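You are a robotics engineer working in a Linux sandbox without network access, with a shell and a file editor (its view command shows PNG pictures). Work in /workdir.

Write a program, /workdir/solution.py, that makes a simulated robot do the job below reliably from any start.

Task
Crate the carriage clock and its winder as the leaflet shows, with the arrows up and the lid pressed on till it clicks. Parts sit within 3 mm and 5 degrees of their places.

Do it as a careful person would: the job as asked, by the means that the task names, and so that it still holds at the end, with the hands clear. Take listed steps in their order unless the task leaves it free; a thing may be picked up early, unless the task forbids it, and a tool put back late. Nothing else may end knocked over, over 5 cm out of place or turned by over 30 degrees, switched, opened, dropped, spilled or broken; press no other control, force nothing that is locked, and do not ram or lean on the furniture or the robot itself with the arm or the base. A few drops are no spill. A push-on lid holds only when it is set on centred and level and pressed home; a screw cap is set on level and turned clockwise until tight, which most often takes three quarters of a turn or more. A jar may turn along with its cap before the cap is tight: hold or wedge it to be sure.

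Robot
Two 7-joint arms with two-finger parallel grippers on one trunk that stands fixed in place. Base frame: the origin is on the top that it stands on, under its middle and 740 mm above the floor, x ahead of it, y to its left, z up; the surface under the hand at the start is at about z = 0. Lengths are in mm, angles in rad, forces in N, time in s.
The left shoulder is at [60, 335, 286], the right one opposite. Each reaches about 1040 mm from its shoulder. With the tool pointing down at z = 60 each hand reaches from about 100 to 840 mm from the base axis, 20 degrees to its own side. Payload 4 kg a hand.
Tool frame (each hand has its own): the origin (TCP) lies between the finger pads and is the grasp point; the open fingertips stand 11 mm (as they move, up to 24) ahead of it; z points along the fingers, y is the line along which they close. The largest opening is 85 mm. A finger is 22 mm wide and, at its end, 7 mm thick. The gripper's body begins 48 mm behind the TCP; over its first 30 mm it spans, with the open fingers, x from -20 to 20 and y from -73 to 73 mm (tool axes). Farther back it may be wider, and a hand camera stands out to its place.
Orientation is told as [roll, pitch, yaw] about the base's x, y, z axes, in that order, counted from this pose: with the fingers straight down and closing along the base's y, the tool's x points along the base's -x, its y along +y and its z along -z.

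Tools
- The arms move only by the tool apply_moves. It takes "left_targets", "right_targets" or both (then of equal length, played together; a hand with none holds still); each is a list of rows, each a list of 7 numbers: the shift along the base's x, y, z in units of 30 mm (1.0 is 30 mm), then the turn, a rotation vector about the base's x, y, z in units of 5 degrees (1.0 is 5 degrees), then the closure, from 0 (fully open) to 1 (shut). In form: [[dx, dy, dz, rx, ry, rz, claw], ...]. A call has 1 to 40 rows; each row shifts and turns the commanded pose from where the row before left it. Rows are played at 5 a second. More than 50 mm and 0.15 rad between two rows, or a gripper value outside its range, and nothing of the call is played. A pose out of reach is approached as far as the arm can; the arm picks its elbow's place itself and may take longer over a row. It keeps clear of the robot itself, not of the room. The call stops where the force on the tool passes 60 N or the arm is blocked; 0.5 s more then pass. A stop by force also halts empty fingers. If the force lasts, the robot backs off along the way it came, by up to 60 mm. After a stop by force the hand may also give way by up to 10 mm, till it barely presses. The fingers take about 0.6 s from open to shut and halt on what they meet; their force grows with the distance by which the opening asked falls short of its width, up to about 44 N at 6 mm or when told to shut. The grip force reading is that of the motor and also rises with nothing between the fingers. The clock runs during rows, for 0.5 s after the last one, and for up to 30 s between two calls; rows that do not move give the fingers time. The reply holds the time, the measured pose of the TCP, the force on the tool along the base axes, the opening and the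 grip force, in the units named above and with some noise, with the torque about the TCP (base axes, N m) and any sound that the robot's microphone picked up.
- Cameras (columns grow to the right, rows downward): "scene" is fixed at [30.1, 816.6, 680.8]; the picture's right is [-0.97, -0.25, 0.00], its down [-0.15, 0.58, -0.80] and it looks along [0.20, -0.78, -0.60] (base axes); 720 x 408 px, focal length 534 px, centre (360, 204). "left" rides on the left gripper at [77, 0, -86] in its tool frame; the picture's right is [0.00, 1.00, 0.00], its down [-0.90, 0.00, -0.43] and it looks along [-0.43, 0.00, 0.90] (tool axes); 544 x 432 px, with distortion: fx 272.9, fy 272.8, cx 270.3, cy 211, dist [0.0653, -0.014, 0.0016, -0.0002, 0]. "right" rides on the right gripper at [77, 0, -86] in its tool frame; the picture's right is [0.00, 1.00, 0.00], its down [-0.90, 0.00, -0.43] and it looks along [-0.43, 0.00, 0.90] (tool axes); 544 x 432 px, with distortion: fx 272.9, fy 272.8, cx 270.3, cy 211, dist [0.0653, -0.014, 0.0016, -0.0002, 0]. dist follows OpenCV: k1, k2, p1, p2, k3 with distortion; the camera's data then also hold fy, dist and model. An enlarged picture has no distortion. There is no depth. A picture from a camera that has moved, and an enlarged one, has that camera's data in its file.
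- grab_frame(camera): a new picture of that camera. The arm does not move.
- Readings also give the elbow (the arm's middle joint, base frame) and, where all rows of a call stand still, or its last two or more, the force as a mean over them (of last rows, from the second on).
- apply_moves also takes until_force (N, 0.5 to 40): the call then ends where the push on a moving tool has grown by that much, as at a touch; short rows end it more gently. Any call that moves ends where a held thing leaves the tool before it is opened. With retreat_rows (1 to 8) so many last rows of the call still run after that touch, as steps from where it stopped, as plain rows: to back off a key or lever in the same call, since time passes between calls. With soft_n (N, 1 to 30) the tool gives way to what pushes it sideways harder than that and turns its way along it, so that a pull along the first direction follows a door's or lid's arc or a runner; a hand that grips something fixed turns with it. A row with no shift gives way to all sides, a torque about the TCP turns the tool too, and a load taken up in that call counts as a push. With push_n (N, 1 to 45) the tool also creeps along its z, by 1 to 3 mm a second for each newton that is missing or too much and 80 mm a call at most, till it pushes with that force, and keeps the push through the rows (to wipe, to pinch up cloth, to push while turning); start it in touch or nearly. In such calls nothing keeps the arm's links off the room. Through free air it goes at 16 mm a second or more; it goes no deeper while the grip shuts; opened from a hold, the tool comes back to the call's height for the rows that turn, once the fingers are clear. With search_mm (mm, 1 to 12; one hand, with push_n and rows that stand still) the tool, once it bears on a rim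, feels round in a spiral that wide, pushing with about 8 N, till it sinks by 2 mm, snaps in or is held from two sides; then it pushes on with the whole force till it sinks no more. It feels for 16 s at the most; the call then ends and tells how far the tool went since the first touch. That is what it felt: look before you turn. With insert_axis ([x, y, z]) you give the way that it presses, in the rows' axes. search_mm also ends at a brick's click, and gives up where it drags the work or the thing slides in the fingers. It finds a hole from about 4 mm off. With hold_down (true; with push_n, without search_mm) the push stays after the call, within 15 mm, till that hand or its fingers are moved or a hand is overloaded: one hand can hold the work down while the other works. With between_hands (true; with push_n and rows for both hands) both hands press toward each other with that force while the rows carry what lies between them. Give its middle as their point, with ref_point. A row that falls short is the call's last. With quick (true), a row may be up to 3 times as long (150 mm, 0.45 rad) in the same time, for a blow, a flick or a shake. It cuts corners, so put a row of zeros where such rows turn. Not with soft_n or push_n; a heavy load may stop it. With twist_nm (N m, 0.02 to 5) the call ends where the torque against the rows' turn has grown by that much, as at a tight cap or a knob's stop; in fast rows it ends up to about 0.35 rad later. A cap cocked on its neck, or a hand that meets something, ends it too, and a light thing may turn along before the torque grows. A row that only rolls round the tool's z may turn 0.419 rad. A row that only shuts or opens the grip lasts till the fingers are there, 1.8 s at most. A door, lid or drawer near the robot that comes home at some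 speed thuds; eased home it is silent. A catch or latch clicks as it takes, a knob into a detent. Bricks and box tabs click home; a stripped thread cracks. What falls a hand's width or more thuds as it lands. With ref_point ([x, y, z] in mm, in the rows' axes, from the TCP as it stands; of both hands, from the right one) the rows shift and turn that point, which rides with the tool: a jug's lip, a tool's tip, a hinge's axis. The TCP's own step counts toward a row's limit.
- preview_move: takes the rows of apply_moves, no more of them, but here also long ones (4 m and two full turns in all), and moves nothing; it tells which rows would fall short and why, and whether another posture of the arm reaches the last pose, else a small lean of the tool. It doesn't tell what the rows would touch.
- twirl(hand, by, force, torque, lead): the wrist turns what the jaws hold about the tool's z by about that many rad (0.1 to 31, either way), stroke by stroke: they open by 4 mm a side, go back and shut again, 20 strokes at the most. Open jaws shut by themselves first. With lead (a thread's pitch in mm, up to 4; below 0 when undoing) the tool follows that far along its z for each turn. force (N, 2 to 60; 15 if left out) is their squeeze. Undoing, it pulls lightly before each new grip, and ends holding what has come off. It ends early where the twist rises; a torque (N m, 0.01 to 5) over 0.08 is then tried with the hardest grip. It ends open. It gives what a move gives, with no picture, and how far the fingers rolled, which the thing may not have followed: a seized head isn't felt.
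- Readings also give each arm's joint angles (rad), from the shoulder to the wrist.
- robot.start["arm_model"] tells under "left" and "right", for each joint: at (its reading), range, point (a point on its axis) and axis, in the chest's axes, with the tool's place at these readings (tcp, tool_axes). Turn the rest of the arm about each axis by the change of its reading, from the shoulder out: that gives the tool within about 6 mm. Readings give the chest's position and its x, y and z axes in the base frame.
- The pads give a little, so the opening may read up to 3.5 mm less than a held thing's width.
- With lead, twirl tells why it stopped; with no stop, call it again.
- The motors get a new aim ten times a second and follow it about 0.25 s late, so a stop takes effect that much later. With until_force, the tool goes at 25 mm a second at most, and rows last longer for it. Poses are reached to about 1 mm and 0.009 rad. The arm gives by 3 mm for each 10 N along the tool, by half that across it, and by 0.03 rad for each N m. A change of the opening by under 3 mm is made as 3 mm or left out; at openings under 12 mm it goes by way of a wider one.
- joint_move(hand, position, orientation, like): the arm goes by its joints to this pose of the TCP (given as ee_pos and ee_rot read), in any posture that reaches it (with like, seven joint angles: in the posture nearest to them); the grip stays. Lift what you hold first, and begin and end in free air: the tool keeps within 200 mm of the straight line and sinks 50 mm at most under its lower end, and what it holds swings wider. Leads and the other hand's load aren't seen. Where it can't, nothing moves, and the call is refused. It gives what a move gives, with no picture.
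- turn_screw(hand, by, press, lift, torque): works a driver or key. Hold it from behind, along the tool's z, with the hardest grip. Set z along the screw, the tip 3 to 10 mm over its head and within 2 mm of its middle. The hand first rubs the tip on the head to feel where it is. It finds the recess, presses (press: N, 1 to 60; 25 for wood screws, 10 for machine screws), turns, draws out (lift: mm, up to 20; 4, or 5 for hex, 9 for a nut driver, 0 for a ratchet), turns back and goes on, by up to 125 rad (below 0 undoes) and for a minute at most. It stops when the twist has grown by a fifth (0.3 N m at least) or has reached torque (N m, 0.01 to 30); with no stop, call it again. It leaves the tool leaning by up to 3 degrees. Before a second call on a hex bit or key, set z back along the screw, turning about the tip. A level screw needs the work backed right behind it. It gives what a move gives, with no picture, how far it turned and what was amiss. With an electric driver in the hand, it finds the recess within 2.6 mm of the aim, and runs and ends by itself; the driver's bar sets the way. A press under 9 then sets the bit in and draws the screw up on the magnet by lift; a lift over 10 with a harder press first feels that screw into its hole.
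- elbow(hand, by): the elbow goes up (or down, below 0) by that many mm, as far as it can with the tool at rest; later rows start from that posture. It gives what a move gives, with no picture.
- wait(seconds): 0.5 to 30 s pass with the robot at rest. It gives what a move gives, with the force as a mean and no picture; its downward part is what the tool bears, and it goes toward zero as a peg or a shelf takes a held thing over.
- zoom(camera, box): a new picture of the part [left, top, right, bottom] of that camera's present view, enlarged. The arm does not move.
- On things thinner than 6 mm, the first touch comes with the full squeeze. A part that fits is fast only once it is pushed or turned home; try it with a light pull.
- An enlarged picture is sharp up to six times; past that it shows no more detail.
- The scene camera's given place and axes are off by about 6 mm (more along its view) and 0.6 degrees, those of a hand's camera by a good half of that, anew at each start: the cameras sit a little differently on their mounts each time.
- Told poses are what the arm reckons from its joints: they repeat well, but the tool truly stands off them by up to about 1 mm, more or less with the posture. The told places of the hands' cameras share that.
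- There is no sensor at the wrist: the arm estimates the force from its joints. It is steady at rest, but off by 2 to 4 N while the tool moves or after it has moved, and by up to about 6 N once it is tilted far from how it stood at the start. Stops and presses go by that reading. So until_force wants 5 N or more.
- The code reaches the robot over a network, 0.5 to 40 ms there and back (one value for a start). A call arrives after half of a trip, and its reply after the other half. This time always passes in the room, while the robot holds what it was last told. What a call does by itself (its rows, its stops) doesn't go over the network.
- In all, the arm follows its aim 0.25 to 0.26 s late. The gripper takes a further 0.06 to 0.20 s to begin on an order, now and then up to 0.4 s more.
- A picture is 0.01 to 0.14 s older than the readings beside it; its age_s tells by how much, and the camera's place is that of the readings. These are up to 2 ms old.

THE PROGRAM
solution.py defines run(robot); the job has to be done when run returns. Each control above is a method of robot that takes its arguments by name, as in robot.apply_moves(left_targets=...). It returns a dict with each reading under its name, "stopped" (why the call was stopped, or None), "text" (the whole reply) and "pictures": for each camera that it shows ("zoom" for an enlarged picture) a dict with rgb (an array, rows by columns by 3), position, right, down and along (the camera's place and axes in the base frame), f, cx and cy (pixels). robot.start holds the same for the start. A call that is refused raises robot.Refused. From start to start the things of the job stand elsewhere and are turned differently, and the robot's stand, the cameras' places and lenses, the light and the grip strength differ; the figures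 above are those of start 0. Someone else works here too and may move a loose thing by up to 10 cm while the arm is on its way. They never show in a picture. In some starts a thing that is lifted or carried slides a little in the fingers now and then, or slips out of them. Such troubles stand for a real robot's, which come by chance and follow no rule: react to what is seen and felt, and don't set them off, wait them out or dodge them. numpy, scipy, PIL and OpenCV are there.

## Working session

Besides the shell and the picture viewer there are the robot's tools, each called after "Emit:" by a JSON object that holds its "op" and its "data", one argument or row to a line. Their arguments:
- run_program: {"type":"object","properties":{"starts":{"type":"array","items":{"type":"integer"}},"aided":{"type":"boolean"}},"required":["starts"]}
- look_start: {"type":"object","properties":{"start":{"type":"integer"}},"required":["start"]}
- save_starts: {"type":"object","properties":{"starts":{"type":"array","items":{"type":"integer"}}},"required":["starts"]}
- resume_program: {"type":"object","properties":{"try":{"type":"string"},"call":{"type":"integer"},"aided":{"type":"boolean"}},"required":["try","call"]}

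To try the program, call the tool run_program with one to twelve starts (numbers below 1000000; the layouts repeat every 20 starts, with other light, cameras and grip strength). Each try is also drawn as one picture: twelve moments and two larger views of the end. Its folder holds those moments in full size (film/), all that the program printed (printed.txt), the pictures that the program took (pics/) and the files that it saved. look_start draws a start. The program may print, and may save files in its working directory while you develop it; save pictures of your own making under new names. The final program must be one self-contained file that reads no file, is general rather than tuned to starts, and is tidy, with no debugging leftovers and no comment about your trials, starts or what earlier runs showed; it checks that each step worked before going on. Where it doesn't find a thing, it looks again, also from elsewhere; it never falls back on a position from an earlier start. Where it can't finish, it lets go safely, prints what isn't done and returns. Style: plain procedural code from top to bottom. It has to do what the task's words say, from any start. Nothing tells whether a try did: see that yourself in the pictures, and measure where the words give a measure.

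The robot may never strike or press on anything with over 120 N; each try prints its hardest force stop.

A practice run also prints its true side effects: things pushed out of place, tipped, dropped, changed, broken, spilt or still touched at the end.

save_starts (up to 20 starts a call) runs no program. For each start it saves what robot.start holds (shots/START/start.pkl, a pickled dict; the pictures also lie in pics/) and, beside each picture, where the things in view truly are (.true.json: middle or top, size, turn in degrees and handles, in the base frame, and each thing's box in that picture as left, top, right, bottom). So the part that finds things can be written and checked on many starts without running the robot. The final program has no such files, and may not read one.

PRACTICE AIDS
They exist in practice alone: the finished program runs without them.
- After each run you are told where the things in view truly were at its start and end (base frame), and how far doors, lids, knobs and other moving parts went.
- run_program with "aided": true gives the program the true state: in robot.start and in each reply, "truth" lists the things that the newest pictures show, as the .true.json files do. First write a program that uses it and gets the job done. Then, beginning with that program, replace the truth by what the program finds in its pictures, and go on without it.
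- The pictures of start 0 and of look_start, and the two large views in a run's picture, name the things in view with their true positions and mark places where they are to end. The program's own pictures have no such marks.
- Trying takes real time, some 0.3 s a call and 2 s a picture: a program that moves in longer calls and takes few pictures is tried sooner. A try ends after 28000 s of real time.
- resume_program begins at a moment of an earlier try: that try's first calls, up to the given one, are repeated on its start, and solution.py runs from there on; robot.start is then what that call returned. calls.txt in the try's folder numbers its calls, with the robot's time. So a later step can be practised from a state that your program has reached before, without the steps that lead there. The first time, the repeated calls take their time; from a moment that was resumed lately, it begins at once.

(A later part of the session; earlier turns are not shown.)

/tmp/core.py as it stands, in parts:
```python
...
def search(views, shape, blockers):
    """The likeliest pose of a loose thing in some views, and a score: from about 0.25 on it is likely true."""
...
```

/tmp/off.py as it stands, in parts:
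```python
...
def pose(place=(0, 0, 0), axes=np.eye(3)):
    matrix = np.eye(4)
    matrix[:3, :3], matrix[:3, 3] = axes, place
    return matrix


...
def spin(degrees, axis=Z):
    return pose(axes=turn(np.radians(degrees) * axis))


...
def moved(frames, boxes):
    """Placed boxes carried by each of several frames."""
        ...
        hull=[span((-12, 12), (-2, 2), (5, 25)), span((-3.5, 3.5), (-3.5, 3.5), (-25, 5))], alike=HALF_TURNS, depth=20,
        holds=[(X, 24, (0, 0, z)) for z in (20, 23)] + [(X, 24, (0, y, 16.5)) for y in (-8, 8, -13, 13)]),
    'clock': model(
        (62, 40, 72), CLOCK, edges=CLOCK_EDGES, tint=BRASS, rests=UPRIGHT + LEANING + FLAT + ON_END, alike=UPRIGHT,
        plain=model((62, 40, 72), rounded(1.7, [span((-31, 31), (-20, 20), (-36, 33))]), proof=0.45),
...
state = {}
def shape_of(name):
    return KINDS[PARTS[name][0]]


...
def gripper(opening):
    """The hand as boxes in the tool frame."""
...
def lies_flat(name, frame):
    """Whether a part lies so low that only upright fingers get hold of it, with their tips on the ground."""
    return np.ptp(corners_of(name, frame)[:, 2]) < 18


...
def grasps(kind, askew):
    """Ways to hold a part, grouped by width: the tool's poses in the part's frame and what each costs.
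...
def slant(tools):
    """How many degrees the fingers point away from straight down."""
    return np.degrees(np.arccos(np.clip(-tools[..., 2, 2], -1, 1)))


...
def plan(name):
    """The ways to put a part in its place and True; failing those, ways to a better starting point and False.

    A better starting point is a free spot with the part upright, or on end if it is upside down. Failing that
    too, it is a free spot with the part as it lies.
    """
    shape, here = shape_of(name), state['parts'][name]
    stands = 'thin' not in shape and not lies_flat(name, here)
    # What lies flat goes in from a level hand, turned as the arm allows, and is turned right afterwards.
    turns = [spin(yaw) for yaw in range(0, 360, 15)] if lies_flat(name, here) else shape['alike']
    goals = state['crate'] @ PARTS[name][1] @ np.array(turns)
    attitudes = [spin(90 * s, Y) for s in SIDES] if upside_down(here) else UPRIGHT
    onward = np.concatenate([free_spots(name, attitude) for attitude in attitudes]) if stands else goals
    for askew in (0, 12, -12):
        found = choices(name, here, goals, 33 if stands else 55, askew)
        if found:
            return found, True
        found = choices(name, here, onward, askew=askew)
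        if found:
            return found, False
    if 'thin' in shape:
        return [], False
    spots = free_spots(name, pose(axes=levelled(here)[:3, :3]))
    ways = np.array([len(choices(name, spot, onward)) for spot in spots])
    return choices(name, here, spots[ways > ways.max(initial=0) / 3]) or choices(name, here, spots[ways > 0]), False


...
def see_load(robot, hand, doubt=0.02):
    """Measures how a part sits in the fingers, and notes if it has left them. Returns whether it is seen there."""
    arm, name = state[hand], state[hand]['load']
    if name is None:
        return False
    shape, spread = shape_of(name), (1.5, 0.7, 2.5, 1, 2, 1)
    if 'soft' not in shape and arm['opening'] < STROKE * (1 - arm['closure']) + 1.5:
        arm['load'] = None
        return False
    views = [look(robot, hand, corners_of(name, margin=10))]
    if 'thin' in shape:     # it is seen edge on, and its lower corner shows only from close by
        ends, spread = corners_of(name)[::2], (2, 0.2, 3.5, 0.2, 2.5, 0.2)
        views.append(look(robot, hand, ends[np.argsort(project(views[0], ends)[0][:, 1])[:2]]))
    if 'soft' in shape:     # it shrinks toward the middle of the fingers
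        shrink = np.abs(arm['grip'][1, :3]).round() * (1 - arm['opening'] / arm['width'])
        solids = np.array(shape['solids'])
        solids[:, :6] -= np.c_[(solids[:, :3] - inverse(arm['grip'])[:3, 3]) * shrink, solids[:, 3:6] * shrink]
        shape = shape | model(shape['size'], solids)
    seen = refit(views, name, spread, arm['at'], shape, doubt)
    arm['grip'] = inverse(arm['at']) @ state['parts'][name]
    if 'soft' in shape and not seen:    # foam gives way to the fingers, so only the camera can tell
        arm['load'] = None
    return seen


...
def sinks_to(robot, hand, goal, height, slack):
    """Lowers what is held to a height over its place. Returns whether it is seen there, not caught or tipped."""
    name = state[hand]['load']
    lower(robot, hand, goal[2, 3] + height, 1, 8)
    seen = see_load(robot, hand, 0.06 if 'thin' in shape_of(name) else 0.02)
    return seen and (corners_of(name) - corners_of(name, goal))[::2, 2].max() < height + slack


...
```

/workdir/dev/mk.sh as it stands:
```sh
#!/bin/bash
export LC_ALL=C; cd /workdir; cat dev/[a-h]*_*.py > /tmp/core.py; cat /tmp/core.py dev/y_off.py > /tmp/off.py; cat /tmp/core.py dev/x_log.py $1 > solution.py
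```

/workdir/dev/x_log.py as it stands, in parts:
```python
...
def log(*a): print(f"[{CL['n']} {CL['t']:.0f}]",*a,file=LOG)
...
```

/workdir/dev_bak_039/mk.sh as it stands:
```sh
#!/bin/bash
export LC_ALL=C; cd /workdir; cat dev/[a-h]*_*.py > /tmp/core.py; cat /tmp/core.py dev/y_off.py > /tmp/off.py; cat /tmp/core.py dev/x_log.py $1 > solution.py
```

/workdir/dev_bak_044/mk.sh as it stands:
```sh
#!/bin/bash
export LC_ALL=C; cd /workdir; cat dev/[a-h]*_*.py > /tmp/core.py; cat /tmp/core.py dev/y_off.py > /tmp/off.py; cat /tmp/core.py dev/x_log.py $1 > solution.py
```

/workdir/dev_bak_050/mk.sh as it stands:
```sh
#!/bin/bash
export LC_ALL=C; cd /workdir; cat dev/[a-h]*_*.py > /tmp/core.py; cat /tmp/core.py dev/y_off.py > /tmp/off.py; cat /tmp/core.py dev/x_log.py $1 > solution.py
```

View /tmp/m1.png

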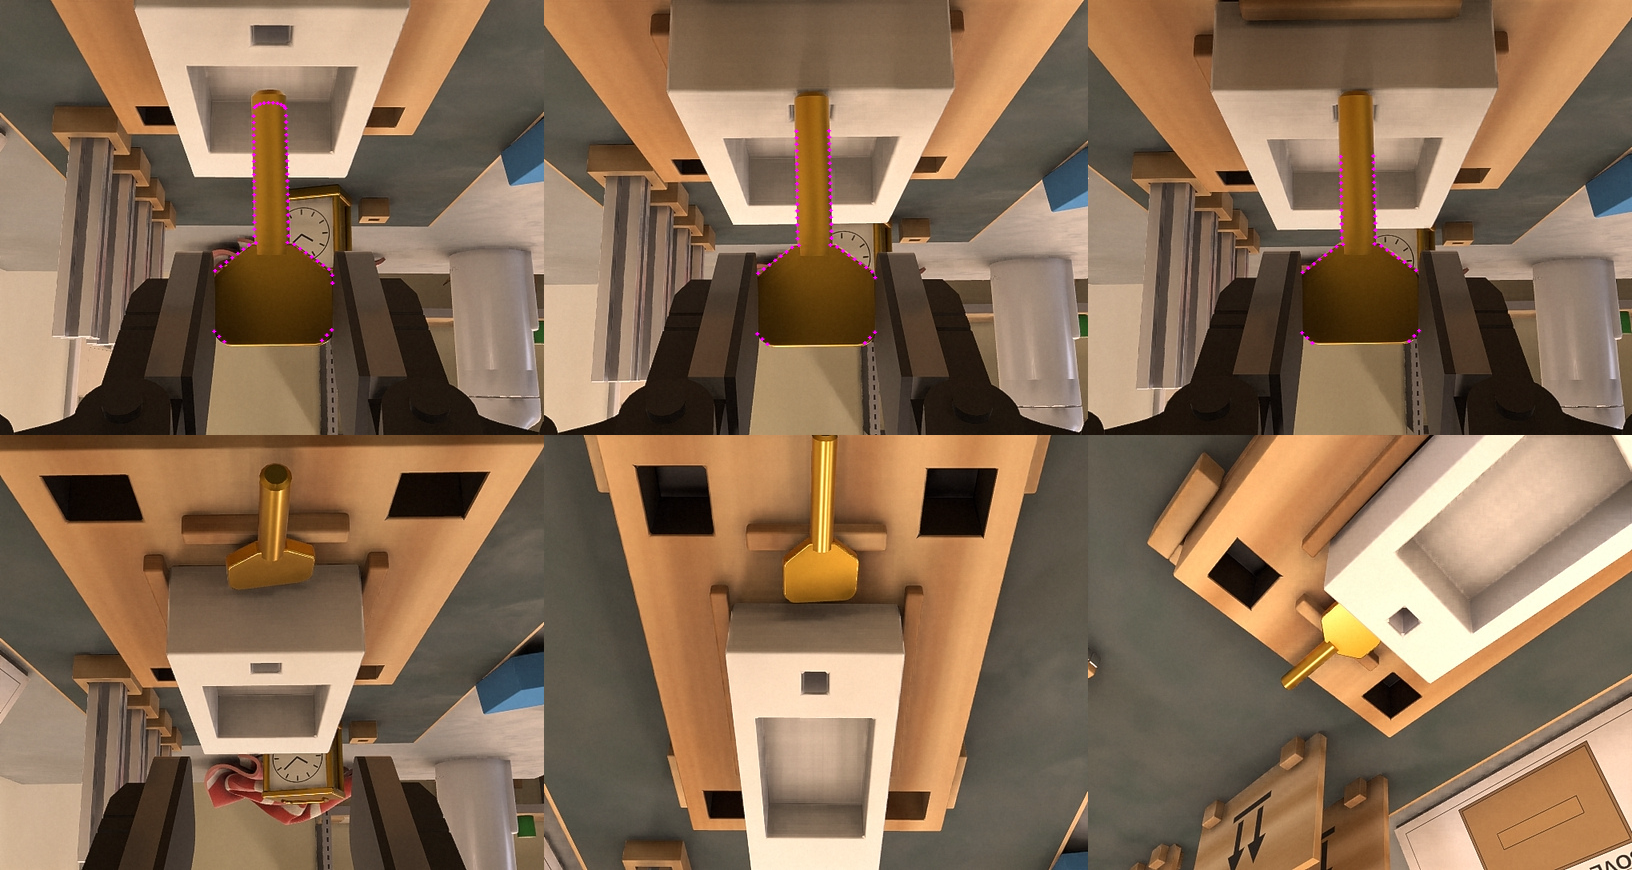

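```bash
cd /workdir; for s in 162 171 174 163 167; do echo == $s; dev/lg 051_start$s DROP 200 | grep "plan\|see_load\|lower\|slides\|==>" | cut -c1-150 | head -24; done
```

```text
== 162
[74 132] move_part winder ==> lost 
[82 142] plan winder n 5 final False right w 24 o 46.0 slant 0/0 goal [-160 -0 17.5 90 0 -100.02] 
[94 164] refit #31 see_load v[30] sup [0.72, 0.77, 0.93] n 68 d [2 4.5] [-145.4 -20.9 61.3 90.7 4.1 169.8] 
[96 170] refit #33 see_load v[31] sup [0.85, 0.9, 0.9] n 68 d [1.2 2.5] [-160.1 -0.3 53.3 92.5 0.6 -100.3] 
[98 171] refit #35 see_load v[32] sup [0.93, 0.94] n 68 d [0.1 0.2] [-159.8 0 52.9 90.2 0.2 -99.8] 
[100 173] lower to 23.5 F [-1 -0.6 1.8] o 24.5 part [-160.3 -0.1 24 89.9 -0.2 -100.1] 
[101 176] lower to 15.5 F [-1.9 -1.9 5.9] o 24.5 part [-160.7 -0.3 18.1 90 -0.1 -100.2] 
[103 178] move_part winder ==> lost 
[111 195] plan winder n 19 final True left w 24 o 46.0 slant 30/60 goal [47 -0 89 0 0 -135.] 
[131 222] refit #46 see_load v[40] sup [0.71, 0.9, 0.77] n 68 d [2.3 2.2] [-158.6 1.5 62.4 90.6 0.5 -96.] 
[134 230] refit #49 see_load v[41] sup [0.87, 0.95] n 62 d [0.5 0.4] [45.8 0.7 127.1 -0.4 -0.1 -135.1] 
[140 238] lower to 102.9 F [-0.9 -0.8 2.1] o 24.0 part [46 1 103.1 -0.3 0.5 -135.1] 
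[141 238] refit #50 see_load v[42] sup [0.95] n 41 d [0.1 0.1] [46 0.9 103.1 -0.3 0.6 -135.1] 
[142 240] lower to 96.9 F [-0.8 -0.7 2.3] o 24.0 part [46 0.9 96.6 -0.3 0.6 -135.1] 
[143 240] refit #51 see_load v[43] sup [0.94] n 36 d [0.1 0.1] [45.9 1 96.6 -0.3 0.8 -135.1] 
[144 241] lower to 88.9 F [-0.4 0.3 3.8] o 24.0 part [45.9 1 89.2 -0.4 0.7 -135.] 
[144 241] slides_in -> True 
[151 253] move_part winder ==> again 
[151 253] plan winder n 140 final True left w 24 o 46.0 slant 1/0 goal [47 -0 89 0 0 180.] 
[168 271] refit #63 see_load v[52] sup [0.96] n 80 d [0.4 0.9] [48.8 -0.2 134.4 0.4 0.4 -139.9] 
[170 274] refit #64 see_load v[53] sup [0.99] n 81 d [0.1 0.3] [47.7 0.2 126.6 0.2 0.2 179.9] 
[176 282] lower to 102.6 F [-0.2 -1.5 1.6] o 24.0 part [47.2 -0.2 102.5 0.2 0.2 179.9] 
[177 282] refit #65 see_load v[54] sup [0.86, 0.84, 0.87] n 69 d [0.1 0.2] [47.2 -0.3 102.4 0.2 0.1 179.7] 
[178 284] lower to 96.6 F [-0.6 -1.5 0.] o 24.0 part [47.2 -0.2 96.5 0.2 0.1 179.7] 
== 171
[87 151] move_part winder ==> lost 
[95 166] plan winder n 11 final False right w 24 o 46.0 slant 0/0 goal [-160 0 17.5 90 -0 -95.38] 
[114 195] refit #31 see_load v[33] sup [0.67, 0.74, 0.88, 0.88] n 68 d [1.2 5.6] [-129.3 -18.1 60.6 94 -3.4 -138.] 
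[116 197] refit #34 see_load v[34] sup [0.91, 0.94] n 68 d [0.6 1.2] [-160.5 -0.4 52.3 89.2 -0.5 -95.7] 
[117 197] refit #35 see_load v[35] sup [0.94] n 68 d [0 0.1] [-160.6 -0.4 52.3 89.2 -0.6 -95.8] 
[120 201] lower to 23.5 F [0.6 -0.3 0.2] o 24.0 part [-160 0 22.9 90.1 0 -95.3] 
[121 203] lower to 15.5 F [-0.7 -1.9 3.5] o 24.0 part [-160.5 0.4 18.5 90.2 -0 -95.3] 
[123 206] move_part winder ==> lost 1.1s
[129 222] plan winder n 22 final True left w 24 o 46.0 slant 30/60 goal [47 0 89 0 0 -120.] 
[149 249] refit #44 see_load v[43] sup [0.71, 0.93] n 87 d [1.7 2.1] [-158.8 -0.9 64.6 90.4 -0.3 -98.4] 
[152 257] refit #46 see_load v[44] sup [0.91, 0.96] n 82 d [4.4 4.9] [42.2 3.2 127.1 -4.6 1.6 -119.8] 
[158 265] lower to 102.7 F [0.1 0.2 1.5] o 24.0 part [46.2 0.1 102.6 0.1 -0.2 -119.7] 
[159 265] refit #47 see_load v[45] sup [0.97] n 66 d [0.4 0.] [46.5 -0.1 102.5 0.1 -0.2 -119.7] 
[160 267] lower to 96.7 F [1 0.4 1.3] o 24.0 part [46.3 -0.3 96.7 0.1 -0.2 -119.7] 
[161 267] refit #48 see_load v[46] sup [0.97] n 58 d [0.2 0.] [46.5 -0.4 96.7 0.1 -0.2 -119.7] 
[162 268] lower to 88.7 F [0.8 0.5 3.5] o 24.0 part [46.6 -0.3 89.4 0.1 -0.2 -119.7] 
[162 268] slides_in -> True 
[169 280] move_part winder ==> again 
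[169 280] plan winder n 124 final True left w 24 o 46.0 slant 1/0 goal [47 0 89 0 0 180.] 
[186 299] refit #59 see_load v[55] sup [0.88, 0.9, 0.9] n 99 d [0.8 0.6] [50.4 -1.8 134.8 0.3 -0.2 -117.5] 
[188 303] refit #61 see_load v[56] sup [0.99] n 99 d [0.1 0.1] [48 -1.6 127.3 0 0 179.7] 
[194 311] lower to 102.7 F [0.2 -0.2 0.1] o 24.0 part [47.8 -2.1 103.5 0.1 -0.1 -179.8] 
[195 311] refit #62 see_load v[57] sup [0.98] n 86 d [0.4 0.3] [47.8 -1.9 103.8 -0.2 -0.1 -179.9] 
[196 313] lower to 96.7 F [-0.5 1.1 1.2] o 24.0 part [47.7 -2 96.3 -0.2 -0.1 -179.9] 
== 174
[75 111] move_part winder ==> lost 
[83 126] plan winder n 20 final False right w 24 o 46.0 slant 0/0 goal [-280 -100 17.5 90 0 146.77] 
[95 144] refit #31 see_load v[31] sup [0.62, 0.79, 0.89, 0.84] n 79 d [5.1 6.5] [-255.8 -39.6 67 93.5 -5.4 -168.8] 
[97 147] refit #32 see_load v[32] sup [0.91, 0.91] n 60 d [0.3 0.8] [-280.2 -100.3 52.4 89.2 -0.1 147.] 
[98 147] refit #35 see_load v[33] sup [0.92, 0.96] n 73 d [0.4 0.7] [-280.3 -100.6 52.6 88.6 -0.4 147.] 
[104 154] lower to 23.5 F [-0.7 -0.2 3.2] o 24.0 part [-280.5 -100.5 24.3 90 -0.1 147.] 
[105 156] lower to 15.5 F [-0.4 -1.3 3.] o 24.0 part [-280.3 -100.4 24.3 90 -0.1 147.] 
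[107 158] move_part winder ==> lost 
[111 168] plan winder n 21 final True right w 24 o 46.0 slant 45/45 goal [47 -0 89 0 0 135.] 
[131 196] refit #50 see_load v[41] sup [0.64, 0.63, 0.68, 0.85] n 68 d [0.7 3.8] [-280.3 -99.3 62.8 93.3 -1.8 147.9] 
[134 202] refit #51 see_load v[42] sup [0.94, 0.94] n 77 d [0.9 0.6] [48.8 -0 127.1 -0.4 0.2 135.1] 
[140 210] lower to 103.0 F [0.1 1.1 0.5] o 24.3 part [47.7 -0.5 103.5 0.3 0.5 135.1] 
[141 210] refit #53 see_load v[43] sup [0.95] n 61 d [0.4 0.3] [47.4 -0.7 103.5 0.4 0.2 135.1] 
[142 212] lower to 97.0 F [0.2 0.1 0.4] o 24.3 part [47.9 -0.8 96.5 0.4 0.2 135.1] 
[143 212] refit #54 see_load v[44] sup [0.94] n 50 d [0.3 0.3] [47.7 -0.9 96.5 0.5 -0.1 135.] 
[144 213] lower to 89.0 F [1.5 0.6 1.3] o 24.3 part [47.3 -0.9 89.5 0.5 -0.1 135.] 
[144 213] slides_in -> True 
[151 222] move_part winder ==> again 
[151 222] plan winder n 128 final True right w 24 o 46.0 slant 1/0 goal [47 -0 89 0 0 180.] 
[168 246] refit #64 see_load v[53] sup [0.95] n 99 d [0.5 1.] [47.1 -1.3 135 -0.1 -1.3 127.6] 
[170 249] refit #65 see_load v[54] sup [0.94] n 99 d [0.1 0.3] [47.1 -1.4 126.6 0.4 -0.1 179.6] 
[176 257] lower to 102.7 F [-0.7 -0.3 2.5] o 24.0 part [46.8 -1.1 102.5 0 0.1 179.7] 
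[177 257] refit #66 see_load v[55] sup [0.99] n 84 d [0.1 0.2] [46.8 -1.2 102.5 0.2 0 179.8] 
[178 259] lower to 96.7 F [-0.9 0.6 1.8] o 24.0 part [46.5 -1.2 97.6 0.2 0 179.8] 
== 163
[76 122] move_part winder ==> lost 
[83 131] plan winder n 9 final False right w 24 o 46.0 slant 0/0 goal [-280 -100 17.5 90 0 -122.38] 
[99 157] refit #25 see_load v[30] sup [0.86, 0.93] n 87 d [2.4 1.9] [-160 -65.4 60.5 91.3 -1.8 -77.5] 
[101 160] refit #27 see_load v[31] sup [0.82, 0.91, 0.93] n 68 d [0.7 1.9] [-280.5 -99.7 52.8 91.4 -1.1 -122.2] 
[102 160] refit #29 see_load v[32] sup [0.93, 0.93] n 68 d [0.1 0.4] [-280.5 -99.7 52.8 91.5 -1.5 -122.3] 
[108 167] lower to 23.5 F [-0.3 0.5 1.4] o 23.9 part [-279.8 -99.7 22.9 90.4 0.1 -122.3] 
[109 169] lower to 15.5 F [-1.3 -0.3 2.5] o 23.9 part [-280.3 -99.5 17.2 90.4 0 -122.3] 
[111 172] move_part winder ==> lost 
[119 188] plan winder n 15 final True left w 24 o 46.0 slant 45/45 goal [47 -0 89 0 0 -150.] 
[136 215] move_part winder ==> lost 
[140 219] plan winder n 15 final True left w 24 o 46.0 slant 45/45 goal [47 -0 89 0 0 -150.] 
[160 250] move_part winder ==> lost 
[164 255] plan winder n 15 final True left w 24 o 46.0 slant 45/45 goal [47 -0 89 0 0 -150.] 
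[184 286] refit #73 see_load v[54] sup [0.49, 0.36, 0.54, 0.81] n 73 d [9.2 7.3] [-264.2 -103.2 61.9 91.5 -6.2 -133.] 
[187 296] refit #76 see_load v[55] sup [0.73, 0.72, 0.86, 0.85] n 104 d [3.3 5.6] [46.4 -1.3 130 -0.1 5.7 45.1] 
[192 303] lower to 102.9 F [0 2.1 0.4] o 23.9 part [48.1 -1.2 102.8 0.1 0 44.8] 
[193 303] refit #80 see_load v[56] sup [0.86, 0.89, 0.92] n 77 d [4 1.2] [48.7 -1.5 98.9 1 0.7 44.8] 
[194 304] lower to 96.9 F [0.3 2 1.] o 23.9 part [48.8 -1.3 96.6 1 0.7 44.8] 
[195 304] refit #81 see_load v[57] sup [0.9, 0.9, 0.89] n 75 d [0.1 0.1] [48.8 -1.3 96.5 1.1 0.8 44.8] 
[196 305] lower to 88.9 F [-0.6 2 2.5] o 23.9 part [48.7 -1.1 88.6 1 0.9 44.7] 
[196 305] slides_in -> True 
[203 315] move_part winder ==> again 
[203 315] plan winder n 132 final True left w 24 o 46.0 slant 0/0 goal [47 -0 89 0 0 0.] 
[218 336] refit #95 see_load v[66] sup [0.94, 0.97] n 99 d [1 0.4] [46.4 -0.3 133.7 -0.4 0.1 45.4] 
== 167
[77 115] move_part winder ==> lost 
[85 133] plan winder n 2 final False right w 24 o 46.0 slant 0/0 goal [-280 -100 17.5 90 0 110.28] 
[96 150] refit #32 see_load v[31] sup [0.57, 0.75, 0.74, 0.76] n 81 d [0.8 2.2] [-262.6 -74.7 60.9 90.6 1 -72.8] 
[98 159] refit #37 see_load v[32] sup [0.83, 0.87, 0.97] n 68 d [1.2 5.] [-281 -100.2 51.8 92.6 4.4 111.2] 
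[100 160] refit #38 see_load v[33] sup [0.96] n 68 d [0.3 0.5] [-280.3 -99.8 52.2 90 0.4 110.2] 
[102 163] lower to 23.5 F [-1.4 1.1 -0.3] o 24.0 part [-280.3 -100 23 89.8 -0.1 110.2] 
[103 165] lower to 15.5 F [-1.2 -1 4.5] o 24.0 part [-280 -99.9 18.2 90 -0.1 110.2] 
[105 167] move_part winder ==> lost 
[110 179] plan winder n 43 final True right w 24 o 46.0 slant 45/45 goal [47 0 89 0 0 105.] 
[125 201] move_part winder ==> lost 
[135 220] plan winder n 4 final True right w 24 o 46.0 slant 30/60 goal [47 0 89 0 0 120.] 
[153 249] refit #59 see_load v[50] sup [0.8, 0.86, 0.87, 0.85] n 87 d [1.1 1.5] [-277.9 -51.2 63 90.9 0.4 138.] 
[156 255] refit #63 see_load v[51] sup [0.44, 0.94] n 66 d [2.3 2.7] [46.2 1 127.1 -2 -2 135.] 
[162 263] lower to 103.1 F [0.6 -0.4 0.] o 24.0 part [45.4 -0.1 103 -0.5 -0.1 135.] 
[163 263] refit #64 see_load v[52] sup [0.98] n 55 d [0.1 0.1] [45.5 -0.1 103 -0.6 0 135.] 
[164 264] lower to 97.1 F [1.2 -1.4 0.1] o 24.0 part [45.3 -0.2 97.2 -0.5 0.1 134.9] 
[165 264] refit #65 see_load v[53] sup [0.98] n 47 d [0.2 0.1] [45.5 -0.2 97.2 -0.6 0.1 134.8] 
[166 266] lower to 89.1 F [0.6 -0.3 0.8] o 24.0 part [45.4 0.2 89.3 -0.6 0.1 135.] 
[166 266] slides_in -> True 
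[173 275] move_part winder ==> again 
[173 275] plan winder n 128 final True right w 24 o 46.0 slant 1/0 goal [47 0 89 0 0 180.] 
[190 293] refit #80 see_load v[62] sup [0.86, 0.88, 0.93] n 100 d [1 1.2] [42.4 -1.4 131.7 0.2 -0 131.] 
[192 296] refit #81 see_load v[63] sup [1.0] n 100 d [0.3 0.2] [45.2 -1 126.6 -0.1 0 179.8] 
[196 302] lower to 102.2 F [0.4 0 0.4] o 24.0 part [44.8 -1.1 102.3 -0.1 -0 179.8] 
```

```bash
cd /workdir; python3 - <<'EOF'
import glob,re,numpy as np,collections
# force rise (z) in the staged lowerings relative to the hover, per part, in logging runs
D=collections.defaultdict(list)
for f in sorted(glob.glob('runs/04[0-8]*/log.txt')+glob.glob('runs/03[6-9]*/log.txt')):
    name=None; prev=None; base=None; seq=[]
    for l in open(f):
        m=re.search(r'\] plan (.*?) n ',l)
        if m: name=m.group(1)
        m=re.search(r'apply [lr] .* F \[(.*?)\] o',l)
        if m:
            F=eval(m.group(1))
            if 'until_force' not in l: base=F[2]; seq=[]
            else: seq.append(F[2]-base)
        m=re.search(r'slides_in -> (\w+)',l)
        if m: D[(re.sub(r' \d','',name),m.group(1))].append(max(seq[:2]))
for k,v in D.items(): print(k,len(v),np.percentile(v,[50,90,99,100]).round(1))
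EOF
```

```text
('foam bed', 'True') 81 [0.6 2.5 3.5 4.9]
('winder', 'True') 63 [0.6 1.7 2.6 2.6]
('clock', 'True') 53 [0.3 1.4 2.3 2.3]
('post', 'True') 222 [0.5 1.8 3.2 4.1]
('far panel', 'True') 53 [0.6 1.8 2.8 2.9]
('near panel', 'True') 51 [0.7 1.5 2.  2.1]
('left panel', 'True') 52 [0.6 1.3 2.5 2.6]
('right panel', 'True') 51 [0.5 1.4 2.8 3.5]
('post', 'False') 14 [-0.1  2.1  2.4  2.4]
('near panel', 'False') 34 [0.6 1.9 2.2 2.3]
('foam bed', 'False') 3 [3.5 5.1 5.5 5.5]
('winder', 'False') 1 [1.2 1.2 1.2 1.2]
```

```bash
cd /workdir; python3 - <<'EOF'
p='dev/c_parts.py'; s=open(p).read()
old="""        holds=[(X, 24, (0, 0, z)) for z in (20, 23)] + [(X, 24, (0, y, 16.5)) for y in (-8, 8, -13, 13)]),
"""
new="""        holds=[(X, 24, (0, 0, z)) for z in (20, 23)] + [(X, 24, (0, y, 16.5)) for y in (-8, 8, -13, 13)]
        + [(Z, 50, (0, y, 0)) for y in (-8, 8, -13, 13)]),
"""
assert old in s; s=s.replace(old,new); open(p,'w').write(s)
p='dev/h_work.py'; s=open(p).read()
old="""    name = state[hand]['load']
    depth, short = shape_of(name)['depth'], shape_of(name).get('short', 0)
    if not all(sinks_to(robot, hand, goal, depth - way, 0.5 + way / 4 + depth / 30) for way in (6, 12) if way <= depth):
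        return False
"""
new="""    arm, name = state[hand], state[hand]['load']
    depth, short, free = shape_of(name)['depth'], shape_of(name).get('short', 0), arm['force'][2]
    for way in (6, 12) if depth > 6 else (6,):
        if not sinks_to(robot, hand, goal, depth - way, 0.5 + way / 4 + depth / 30) or arm['force'][2] > free + 7:
            return False
"""
assert old in s; s=s.replace(old,new); open(p,'w').write(s)
p='dev/g_plan.py'; s=open(p).read()
old="""    # What lies flat goes in from a level hand, turned as the arm allows, and is turned right afterwards.
"""
new="""    # What lies flat goes in from a slanted hand, turned as the arm allows, and is turned right afterwards.
"""
assert old in s; s=s.replace(old,new); open(p,'w').write(s)
p='dev/f_look.py'; s=open(p).read()
old='''"""Whether a part lies so low that only upright fingers get hold of it, with their tips on the ground."""'''
new='''"""Whether a part lies so low that the fingers get hold of it only with their tips on the ground."""'''
assert old in s; s=s.replace(old,new); open(p,'w').write(s)
EOF
bash dev/mk.sh; time python3 /tmp/h2.py "[0,2,4,5,6,8,10,11,17,18]" "[0,1]" w; python3 - <<'EOF'
exec(open('/tmp/off.py').read())
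for w,t,c in grasps('winder',0):
    print(w,len(t))
    H=pose((0,0,3.5))@spin(90,X); P=H@t
    for T in P[(slant(P)<62)]:
        g=moved(T[None],gripper(w))[0]; low=(g[:,2]-(np.abs(g[:,6:].reshape(-1,3,3)[:,2,:])*g[:,3:6]).sum(1)).min()
        if T[0,1]+T[1,1]>0: print('  slant',slant(T).round(),'dir',T[:2,2].round(2),'tcp',T[:3,3].round(1),'lowest',low.round(1))
EOF
```

```text
(0, 0) @[-195, -15, 6] | inder:r n14 w24 o46 45/45 | OK
(0, 1) @[-137, 5, 15] | inder:r n6 w50 o72 0/0 [-280, -100, -120] | inder:l n6 w24 o46 45/45 | OK
(2, 0) @[-295, -73, 33] | inder:l n1 w50 o72 30/30 [-280, -100, 123] | inder:r n41 w24 o46 45/45 | OK
(2, 1) @[-252, -48, 107] | inder:r n18 w24 o46 45/45 | OK
(4, 0) @[-123, 37, 29] | winder:NONE | BAD
(4, 1) @[-254, 1, 149] | inder:l n2 w50 o72 0/0 [160, 0, 59] | inder:l n20 w24 o46 45/45 | OK
(5, 0) @[-185, -23, 103] | inder:r n1 w24 o46 30/60 | OK
(5, 1) @[-161, 19, -178] | inder:r n2 w50 o58 0/0 [-280, -100, 137] | inder:r n8 w24 o46 45/45 | OK
(6, 0) @[-171, -103, 135] | inder:r n4 w24 o46 0/0 [-160, 0, -90] | inder:l n6 w24 o46 45/45 | OK
(6, 1) @[-305, -29, 20] | winder:NONE | BAD
(8, 0) @[-300, -91, -76] | winder:NONE | BAD
(8, 1) @[-138, 38, 126] | winder:NONE | BAD
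(10, 0) @[-134, -23, 54] | winder:NONE | BAD
(10, 1) @[-118, 25, -179] | inder:r n3 w50 o72 0/0 [160, 0, 46] | inder:l n28 w24 o46 45/45 | OK
(11, 0) @[-280, -43, 10] | inder:l n4 w50 o72 30/30 [-280, -100, -80] | inder:l n18 w24 o46 45/45 | OK
(11, 1) @[-308, -44, -102] | inder:l n11 w24 o32 30/60 | OK
(17, 0) @[-134, -27, 133] | winder:NONE | BAD
(17, 1) @[-235, -26, 141] | inder:r n24 w24 o46 0/0 [-280, -100, 96] | inder:r n17 w24 o46 30/60 | OK
(18, 0) @[-277, -34, 30] | inder:l n7 w50 o72 0/0 [160, 0, 75] | inder:l n14 w24 o46 45/45 | OK
(18, 1) @[-224, -53, -26] | inder:l n2 w50 o72 30/30 [-280, -100, -71] | inder:l n20 w24 o46 45/45 | OK
24 256
  slant 60.0 dir [ 0.   -0.87] tcp [ 0.  -7.3 10.8] lowest -40.9
  slant 45.0 dir [ 0.   -0.71] tcp [ 0.  -9.7 13.8] lowest -11.3
  slant 30.0 dir [ 0.  -0.5] tcp [  0.  -12.7  16.2] lowest -10.7
  slant 15.0 dir [ 0.   -0.26] tcp [  0.  -16.2  17.6] lowest -9.0
  slant 0.0 dir [ 0. -0.] tcp [  0.  -20.   18.1] lowest -6.5
  slant 15.0 dir [0.   0.26] tcp [  0.  -23.8  17.6] lowest -9.0
  slant 30.0 dir [0.  0.5] tcp [  0.  -27.3  16.2] lowest -10.7
  slant 45.0 dir [0.   0.71] tcp [  0.  -30.3  13.8] lowest -11.3
  slant 60.0 dir [0.   0.87] tcp [  0.  -32.7  10.8] lowest -11.0
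  slant 60.0 dir [ 0.   -0.87] tcp [  0.  -10.3  10.8] lowest -40.9
  slant 45.0 dir [ 0.   -0.71] tcp [  0.  -12.7  13.8] lowest -11.3
  slant 30.0 dir [ 0.  -0.5] tcp [  0.  -15.7  16.2] lowest -10.7
  slant 15.0 dir [ 0.   -0.26] tcp [  0.  -19.2  17.6] lowest -9.0
  slant 0.0 dir [ 0. -0.] tcp [  0.  -23.   18.1] lowest -6.5
  slant 15.0 dir [0.   0.26] tcp [  0.  -26.8  17.6] lowest -9.0
  slant 30.0 dir [0.  0.5] tcp [  0.  -30.3  16.2] lowest -10.7
  slant 45.0 dir [0.   0.71] tcp [  0.  -33.3  13.8] lowest -11.3
  slant 60.0 dir [0.   0.87] tcp [  0.  -35.7  10.8] lowest -11.0
  slant 60.0 dir [ 0.   -0.87] tcp [ 0.  -3.8  2.8] lowest -48.9
  slant 45.0 dir [ 0.   -0.71] tcp [ 0.  -6.2  5.8] lowest -19.3
  slant 30.0 dir [ 0.  -0.5] tcp [ 0.  -9.2  8.2] lowest -18.7
  slant 15.0 dir [ 0.   -0.26] tcp [  0.  -12.7   9.6] lowest -17.0
  slant 0.0 dir [ 0. -0.] tcp [  0.  -16.5  10.1] lowest -14.5
  slant 15.0 dir [0.   0.26] tcp [  0.  -20.3   9.6] lowest -17.0
  slant 30.0 dir [0.  0.5] tcp [  0.  -23.8   8.2] lowest -18.7
  slant 45.0 dir [0.   0.71] tcp [  0.  -26.8   5.8] lowest -19.3
  slant 60.0 dir [0.   0.87] tcp [  0.  -29.2   2.8] lowest -19.0
  slant 60.0 dir [ 0.   -0.87] tcp [ 0.  -3.8 18.8] lowest -32.9
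  slant 45.0 dir [ 0.   -0.71] tcp [ 0.  -6.2 21.8] lowest -3.3
  slant 30.0 dir [ 0.  -0.5] tcp [ 0.  -9.2 24.2] lowest -2.7
  slant 15.0 dir [ 0.   -0.26] tcp [  0.  -12.7  25.6] lowest -1.0
  slant 0.0 dir [ 0. -0.] tcp [  0.  -16.5  26.1] lowest 1.5
  slant 15.0 dir [0.   0.26] tcp [  0.  -20.3  25.6] lowest -1.0
  slant 30.0 dir [0.  0.5] tcp [  0.  -23.8  24.2] lowest -2.7
  slant 45.0 dir [0.   0.71] tcp [  0.  -26.8  21.8] lowest -3.3
  slant 60.0 dir [0.   0.87] tcp [  0.  -29.2  18.8] lowest -3.0
  slant 60.0 dir [ 0.   -0.87] tcp [ 0.  -3.8 -2.2] lowest -53.9
  slant 45.0 dir [ 0.   -0.71] tcp [ 0.  -6.2  0.8] lowest -24.3
  slant 30.0 dir [ 0.  -0.5] tcp [ 0.  -9.2  3.2] lowest -23.7
  slant 15.0 dir [ 0.   -0.26] tcp [  0.  -12.7   4.6] lowest -22.0
  slant 0.0 dir [ 0. -0.] tcp [  0.  -16.5   5.1] lowest -19.5
  slant 15.0 dir [0.   0.26] tcp [  0.  -20.3   4.6] lowest -22.0
  slant 30.0 dir [0.  0.5] tcp [  0.  -23.8   3.2] lowest -23.7
  slant 45.0 dir [0.   0.71] tcp [  0.  -26.8   0.8] lowest -24.3
  slant 60.0 dir [0.   0.87] tcp [  0.  -29.2  -2.2] lowest -24.0
  slant 60.0 dir [ 0.   -0.87] tcp [ 0.  -3.8 23.8] lowest -27.9
  slant 45.0 dir [ 0.   -0.71] tcp [ 0.  -6.2 26.8] lowest 1.7
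  slant 30.0 dir [ 0.  -0.5] tcp [ 0.  -9.2 29.2] lowest 2.3
  slant 30.0 dir [0.  0.5] tcp [  0.  -23.8  29.2] lowest 2.3
  slant 45.0 dir [0.   0.71] tcp [  0.  -26.8  26.8] lowest 1.7
  slant 60.0 dir [0.   0.87] tcp [  0.  -29.2  23.8] lowest 2.0
50 164
  slant 0.0 dir [ 0. -0.] tcp [-0.   0.   6.9] lowest -14.5
  slant 15.0 dir [ 0.26 -0.  ] tcp [-3.   0.   6.5] lowest -17.0
  slant 30.0 dir [ 0.5 -0. ] tcp [-5.7  0.   5.4] lowest -18.7
  slant 45.0 dir [ 0.71 -0.  ] tcp [-8.1  0.   3.6] lowest -19.3
  slant 60.0 dir [ 0.87 -0.  ] tcp [-9.9 -0.   1.2] lowest -50.5
  slant 60.0 dir [-0.87 -0.  ] tcp [ 9.9 -0.   1.2] lowest -19.0
  slant 45.0 dir [-0.71 -0.  ] tcp [8.1 0.  3.6] lowest -19.3
  slant 30.0 dir [-0.5 -0. ] tcp [5.7 0.  5.4] lowest -18.7
  slant 15.0 dir [-0.26 -0.  ] tcp [3.  0.  6.5] lowest -17.0
  slant 0.0 dir [ 0. -0.] tcp [-0.   0.  22.9] lowest 1.5
  slant 15.0 dir [ 0.26 -0.  ] tcp [-3.   0.  22.5] lowest -1.0
  slant 30.0 dir [ 0.5 -0. ] tcp [-5.7  0.  21.4] lowest -2.7
  slant 45.0 dir [ 0.71 -0.  ] tcp [-8.1  0.  19.6] lowest -3.3
  slant 60.0 dir [ 0.87 -0.  ] tcp [-9.9  0.  17.2] lowest -34.5
  slant 60.0 dir [-0.87 -0.  ] tcp [ 9.9  0.  17.2] lowest -3.0
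  slant 45.0 dir [-0.71 -0.  ] tcp [ 8.1  0.  19.6] lowest -3.3
  slant 30.0 dir [-0.5 -0. ] tcp [ 5.7  0.  21.4] lowest -2.7
  slant 15.0 dir [-0.26 -0.  ] tcp [ 3.   0.  22.5] lowest -1.0
  slant 0.0 dir [ 0. -0.] tcp [-0.  -0.   1.9] lowest -19.5
  slant 15.0 dir [ 0.26 -0.  ] tcp [-3.  -0.   1.5] lowest -22.0
  slant 30.0 dir [ 0.5 -0. ] tcp [-5.7 -0.   0.4] lowest -23.7
  slant 45.0 dir [ 0.71 -0.  ] tcp [-8.1 -0.  -1.4] lowest -24.3
  slant 60.0 dir [ 0.87 -0.  ] tcp [-9.9 -0.  -3.8] lowest -55.5
  slant 60.0 dir [-0.87 -0.  ] tcp [ 9.9 -0.  -3.8] lowest -24.0
  slant 45.0 dir [-0.71 -0.  ] tcp [ 8.1 -0.  -1.4] lowest -24.3
  slant 30.0 dir [-0.5 -0. ] tcp [ 5.7 -0.   0.4] lowest -23.7
  slant 15.0 dir [-0.26 -0.  ] tcp [ 3.  -0.   1.5] lowest -22.0
  slant 30.0 dir [ 0.5 -0. ] tcp [-5.7  0.  26.4] lowest 2.3
  slant 45.0 dir [ 0.71 -0.  ] tcp [-8.1  0.  24.6] lowest 1.7
  slant 60.0 dir [ 0.87 -0.  ] tcp [-9.9  0.  22.2] lowest -29.5
  slant 60.0 dir [-0.87 -0.  ] tcp [ 9.9  0.  22.2] lowest 2.0
  slant 45.0 dir [-0.71 -0.  ] tcp [ 8.1  0.  24.6] lowest 1.7
  slant 30.0 dir [-0.5 -0. ] tcp [ 5.7  0.  26.4] lowest 2.3
real	1m9.545s
user	2m9.199s
sys	0m2.257s
```

```bash
cd /workdir; bash dev/mk.sh /tmp/drop4.py; (python3 /tmp/h2.py "range(20)" "[0]" c > /tmp/h2c.txt; python3 /tmp/h2.py "range(20)" "[0]" b > /tmp/h2b.txt) > /dev/null 2>&1 &
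sleep 1; echo started
```

```text
started
```

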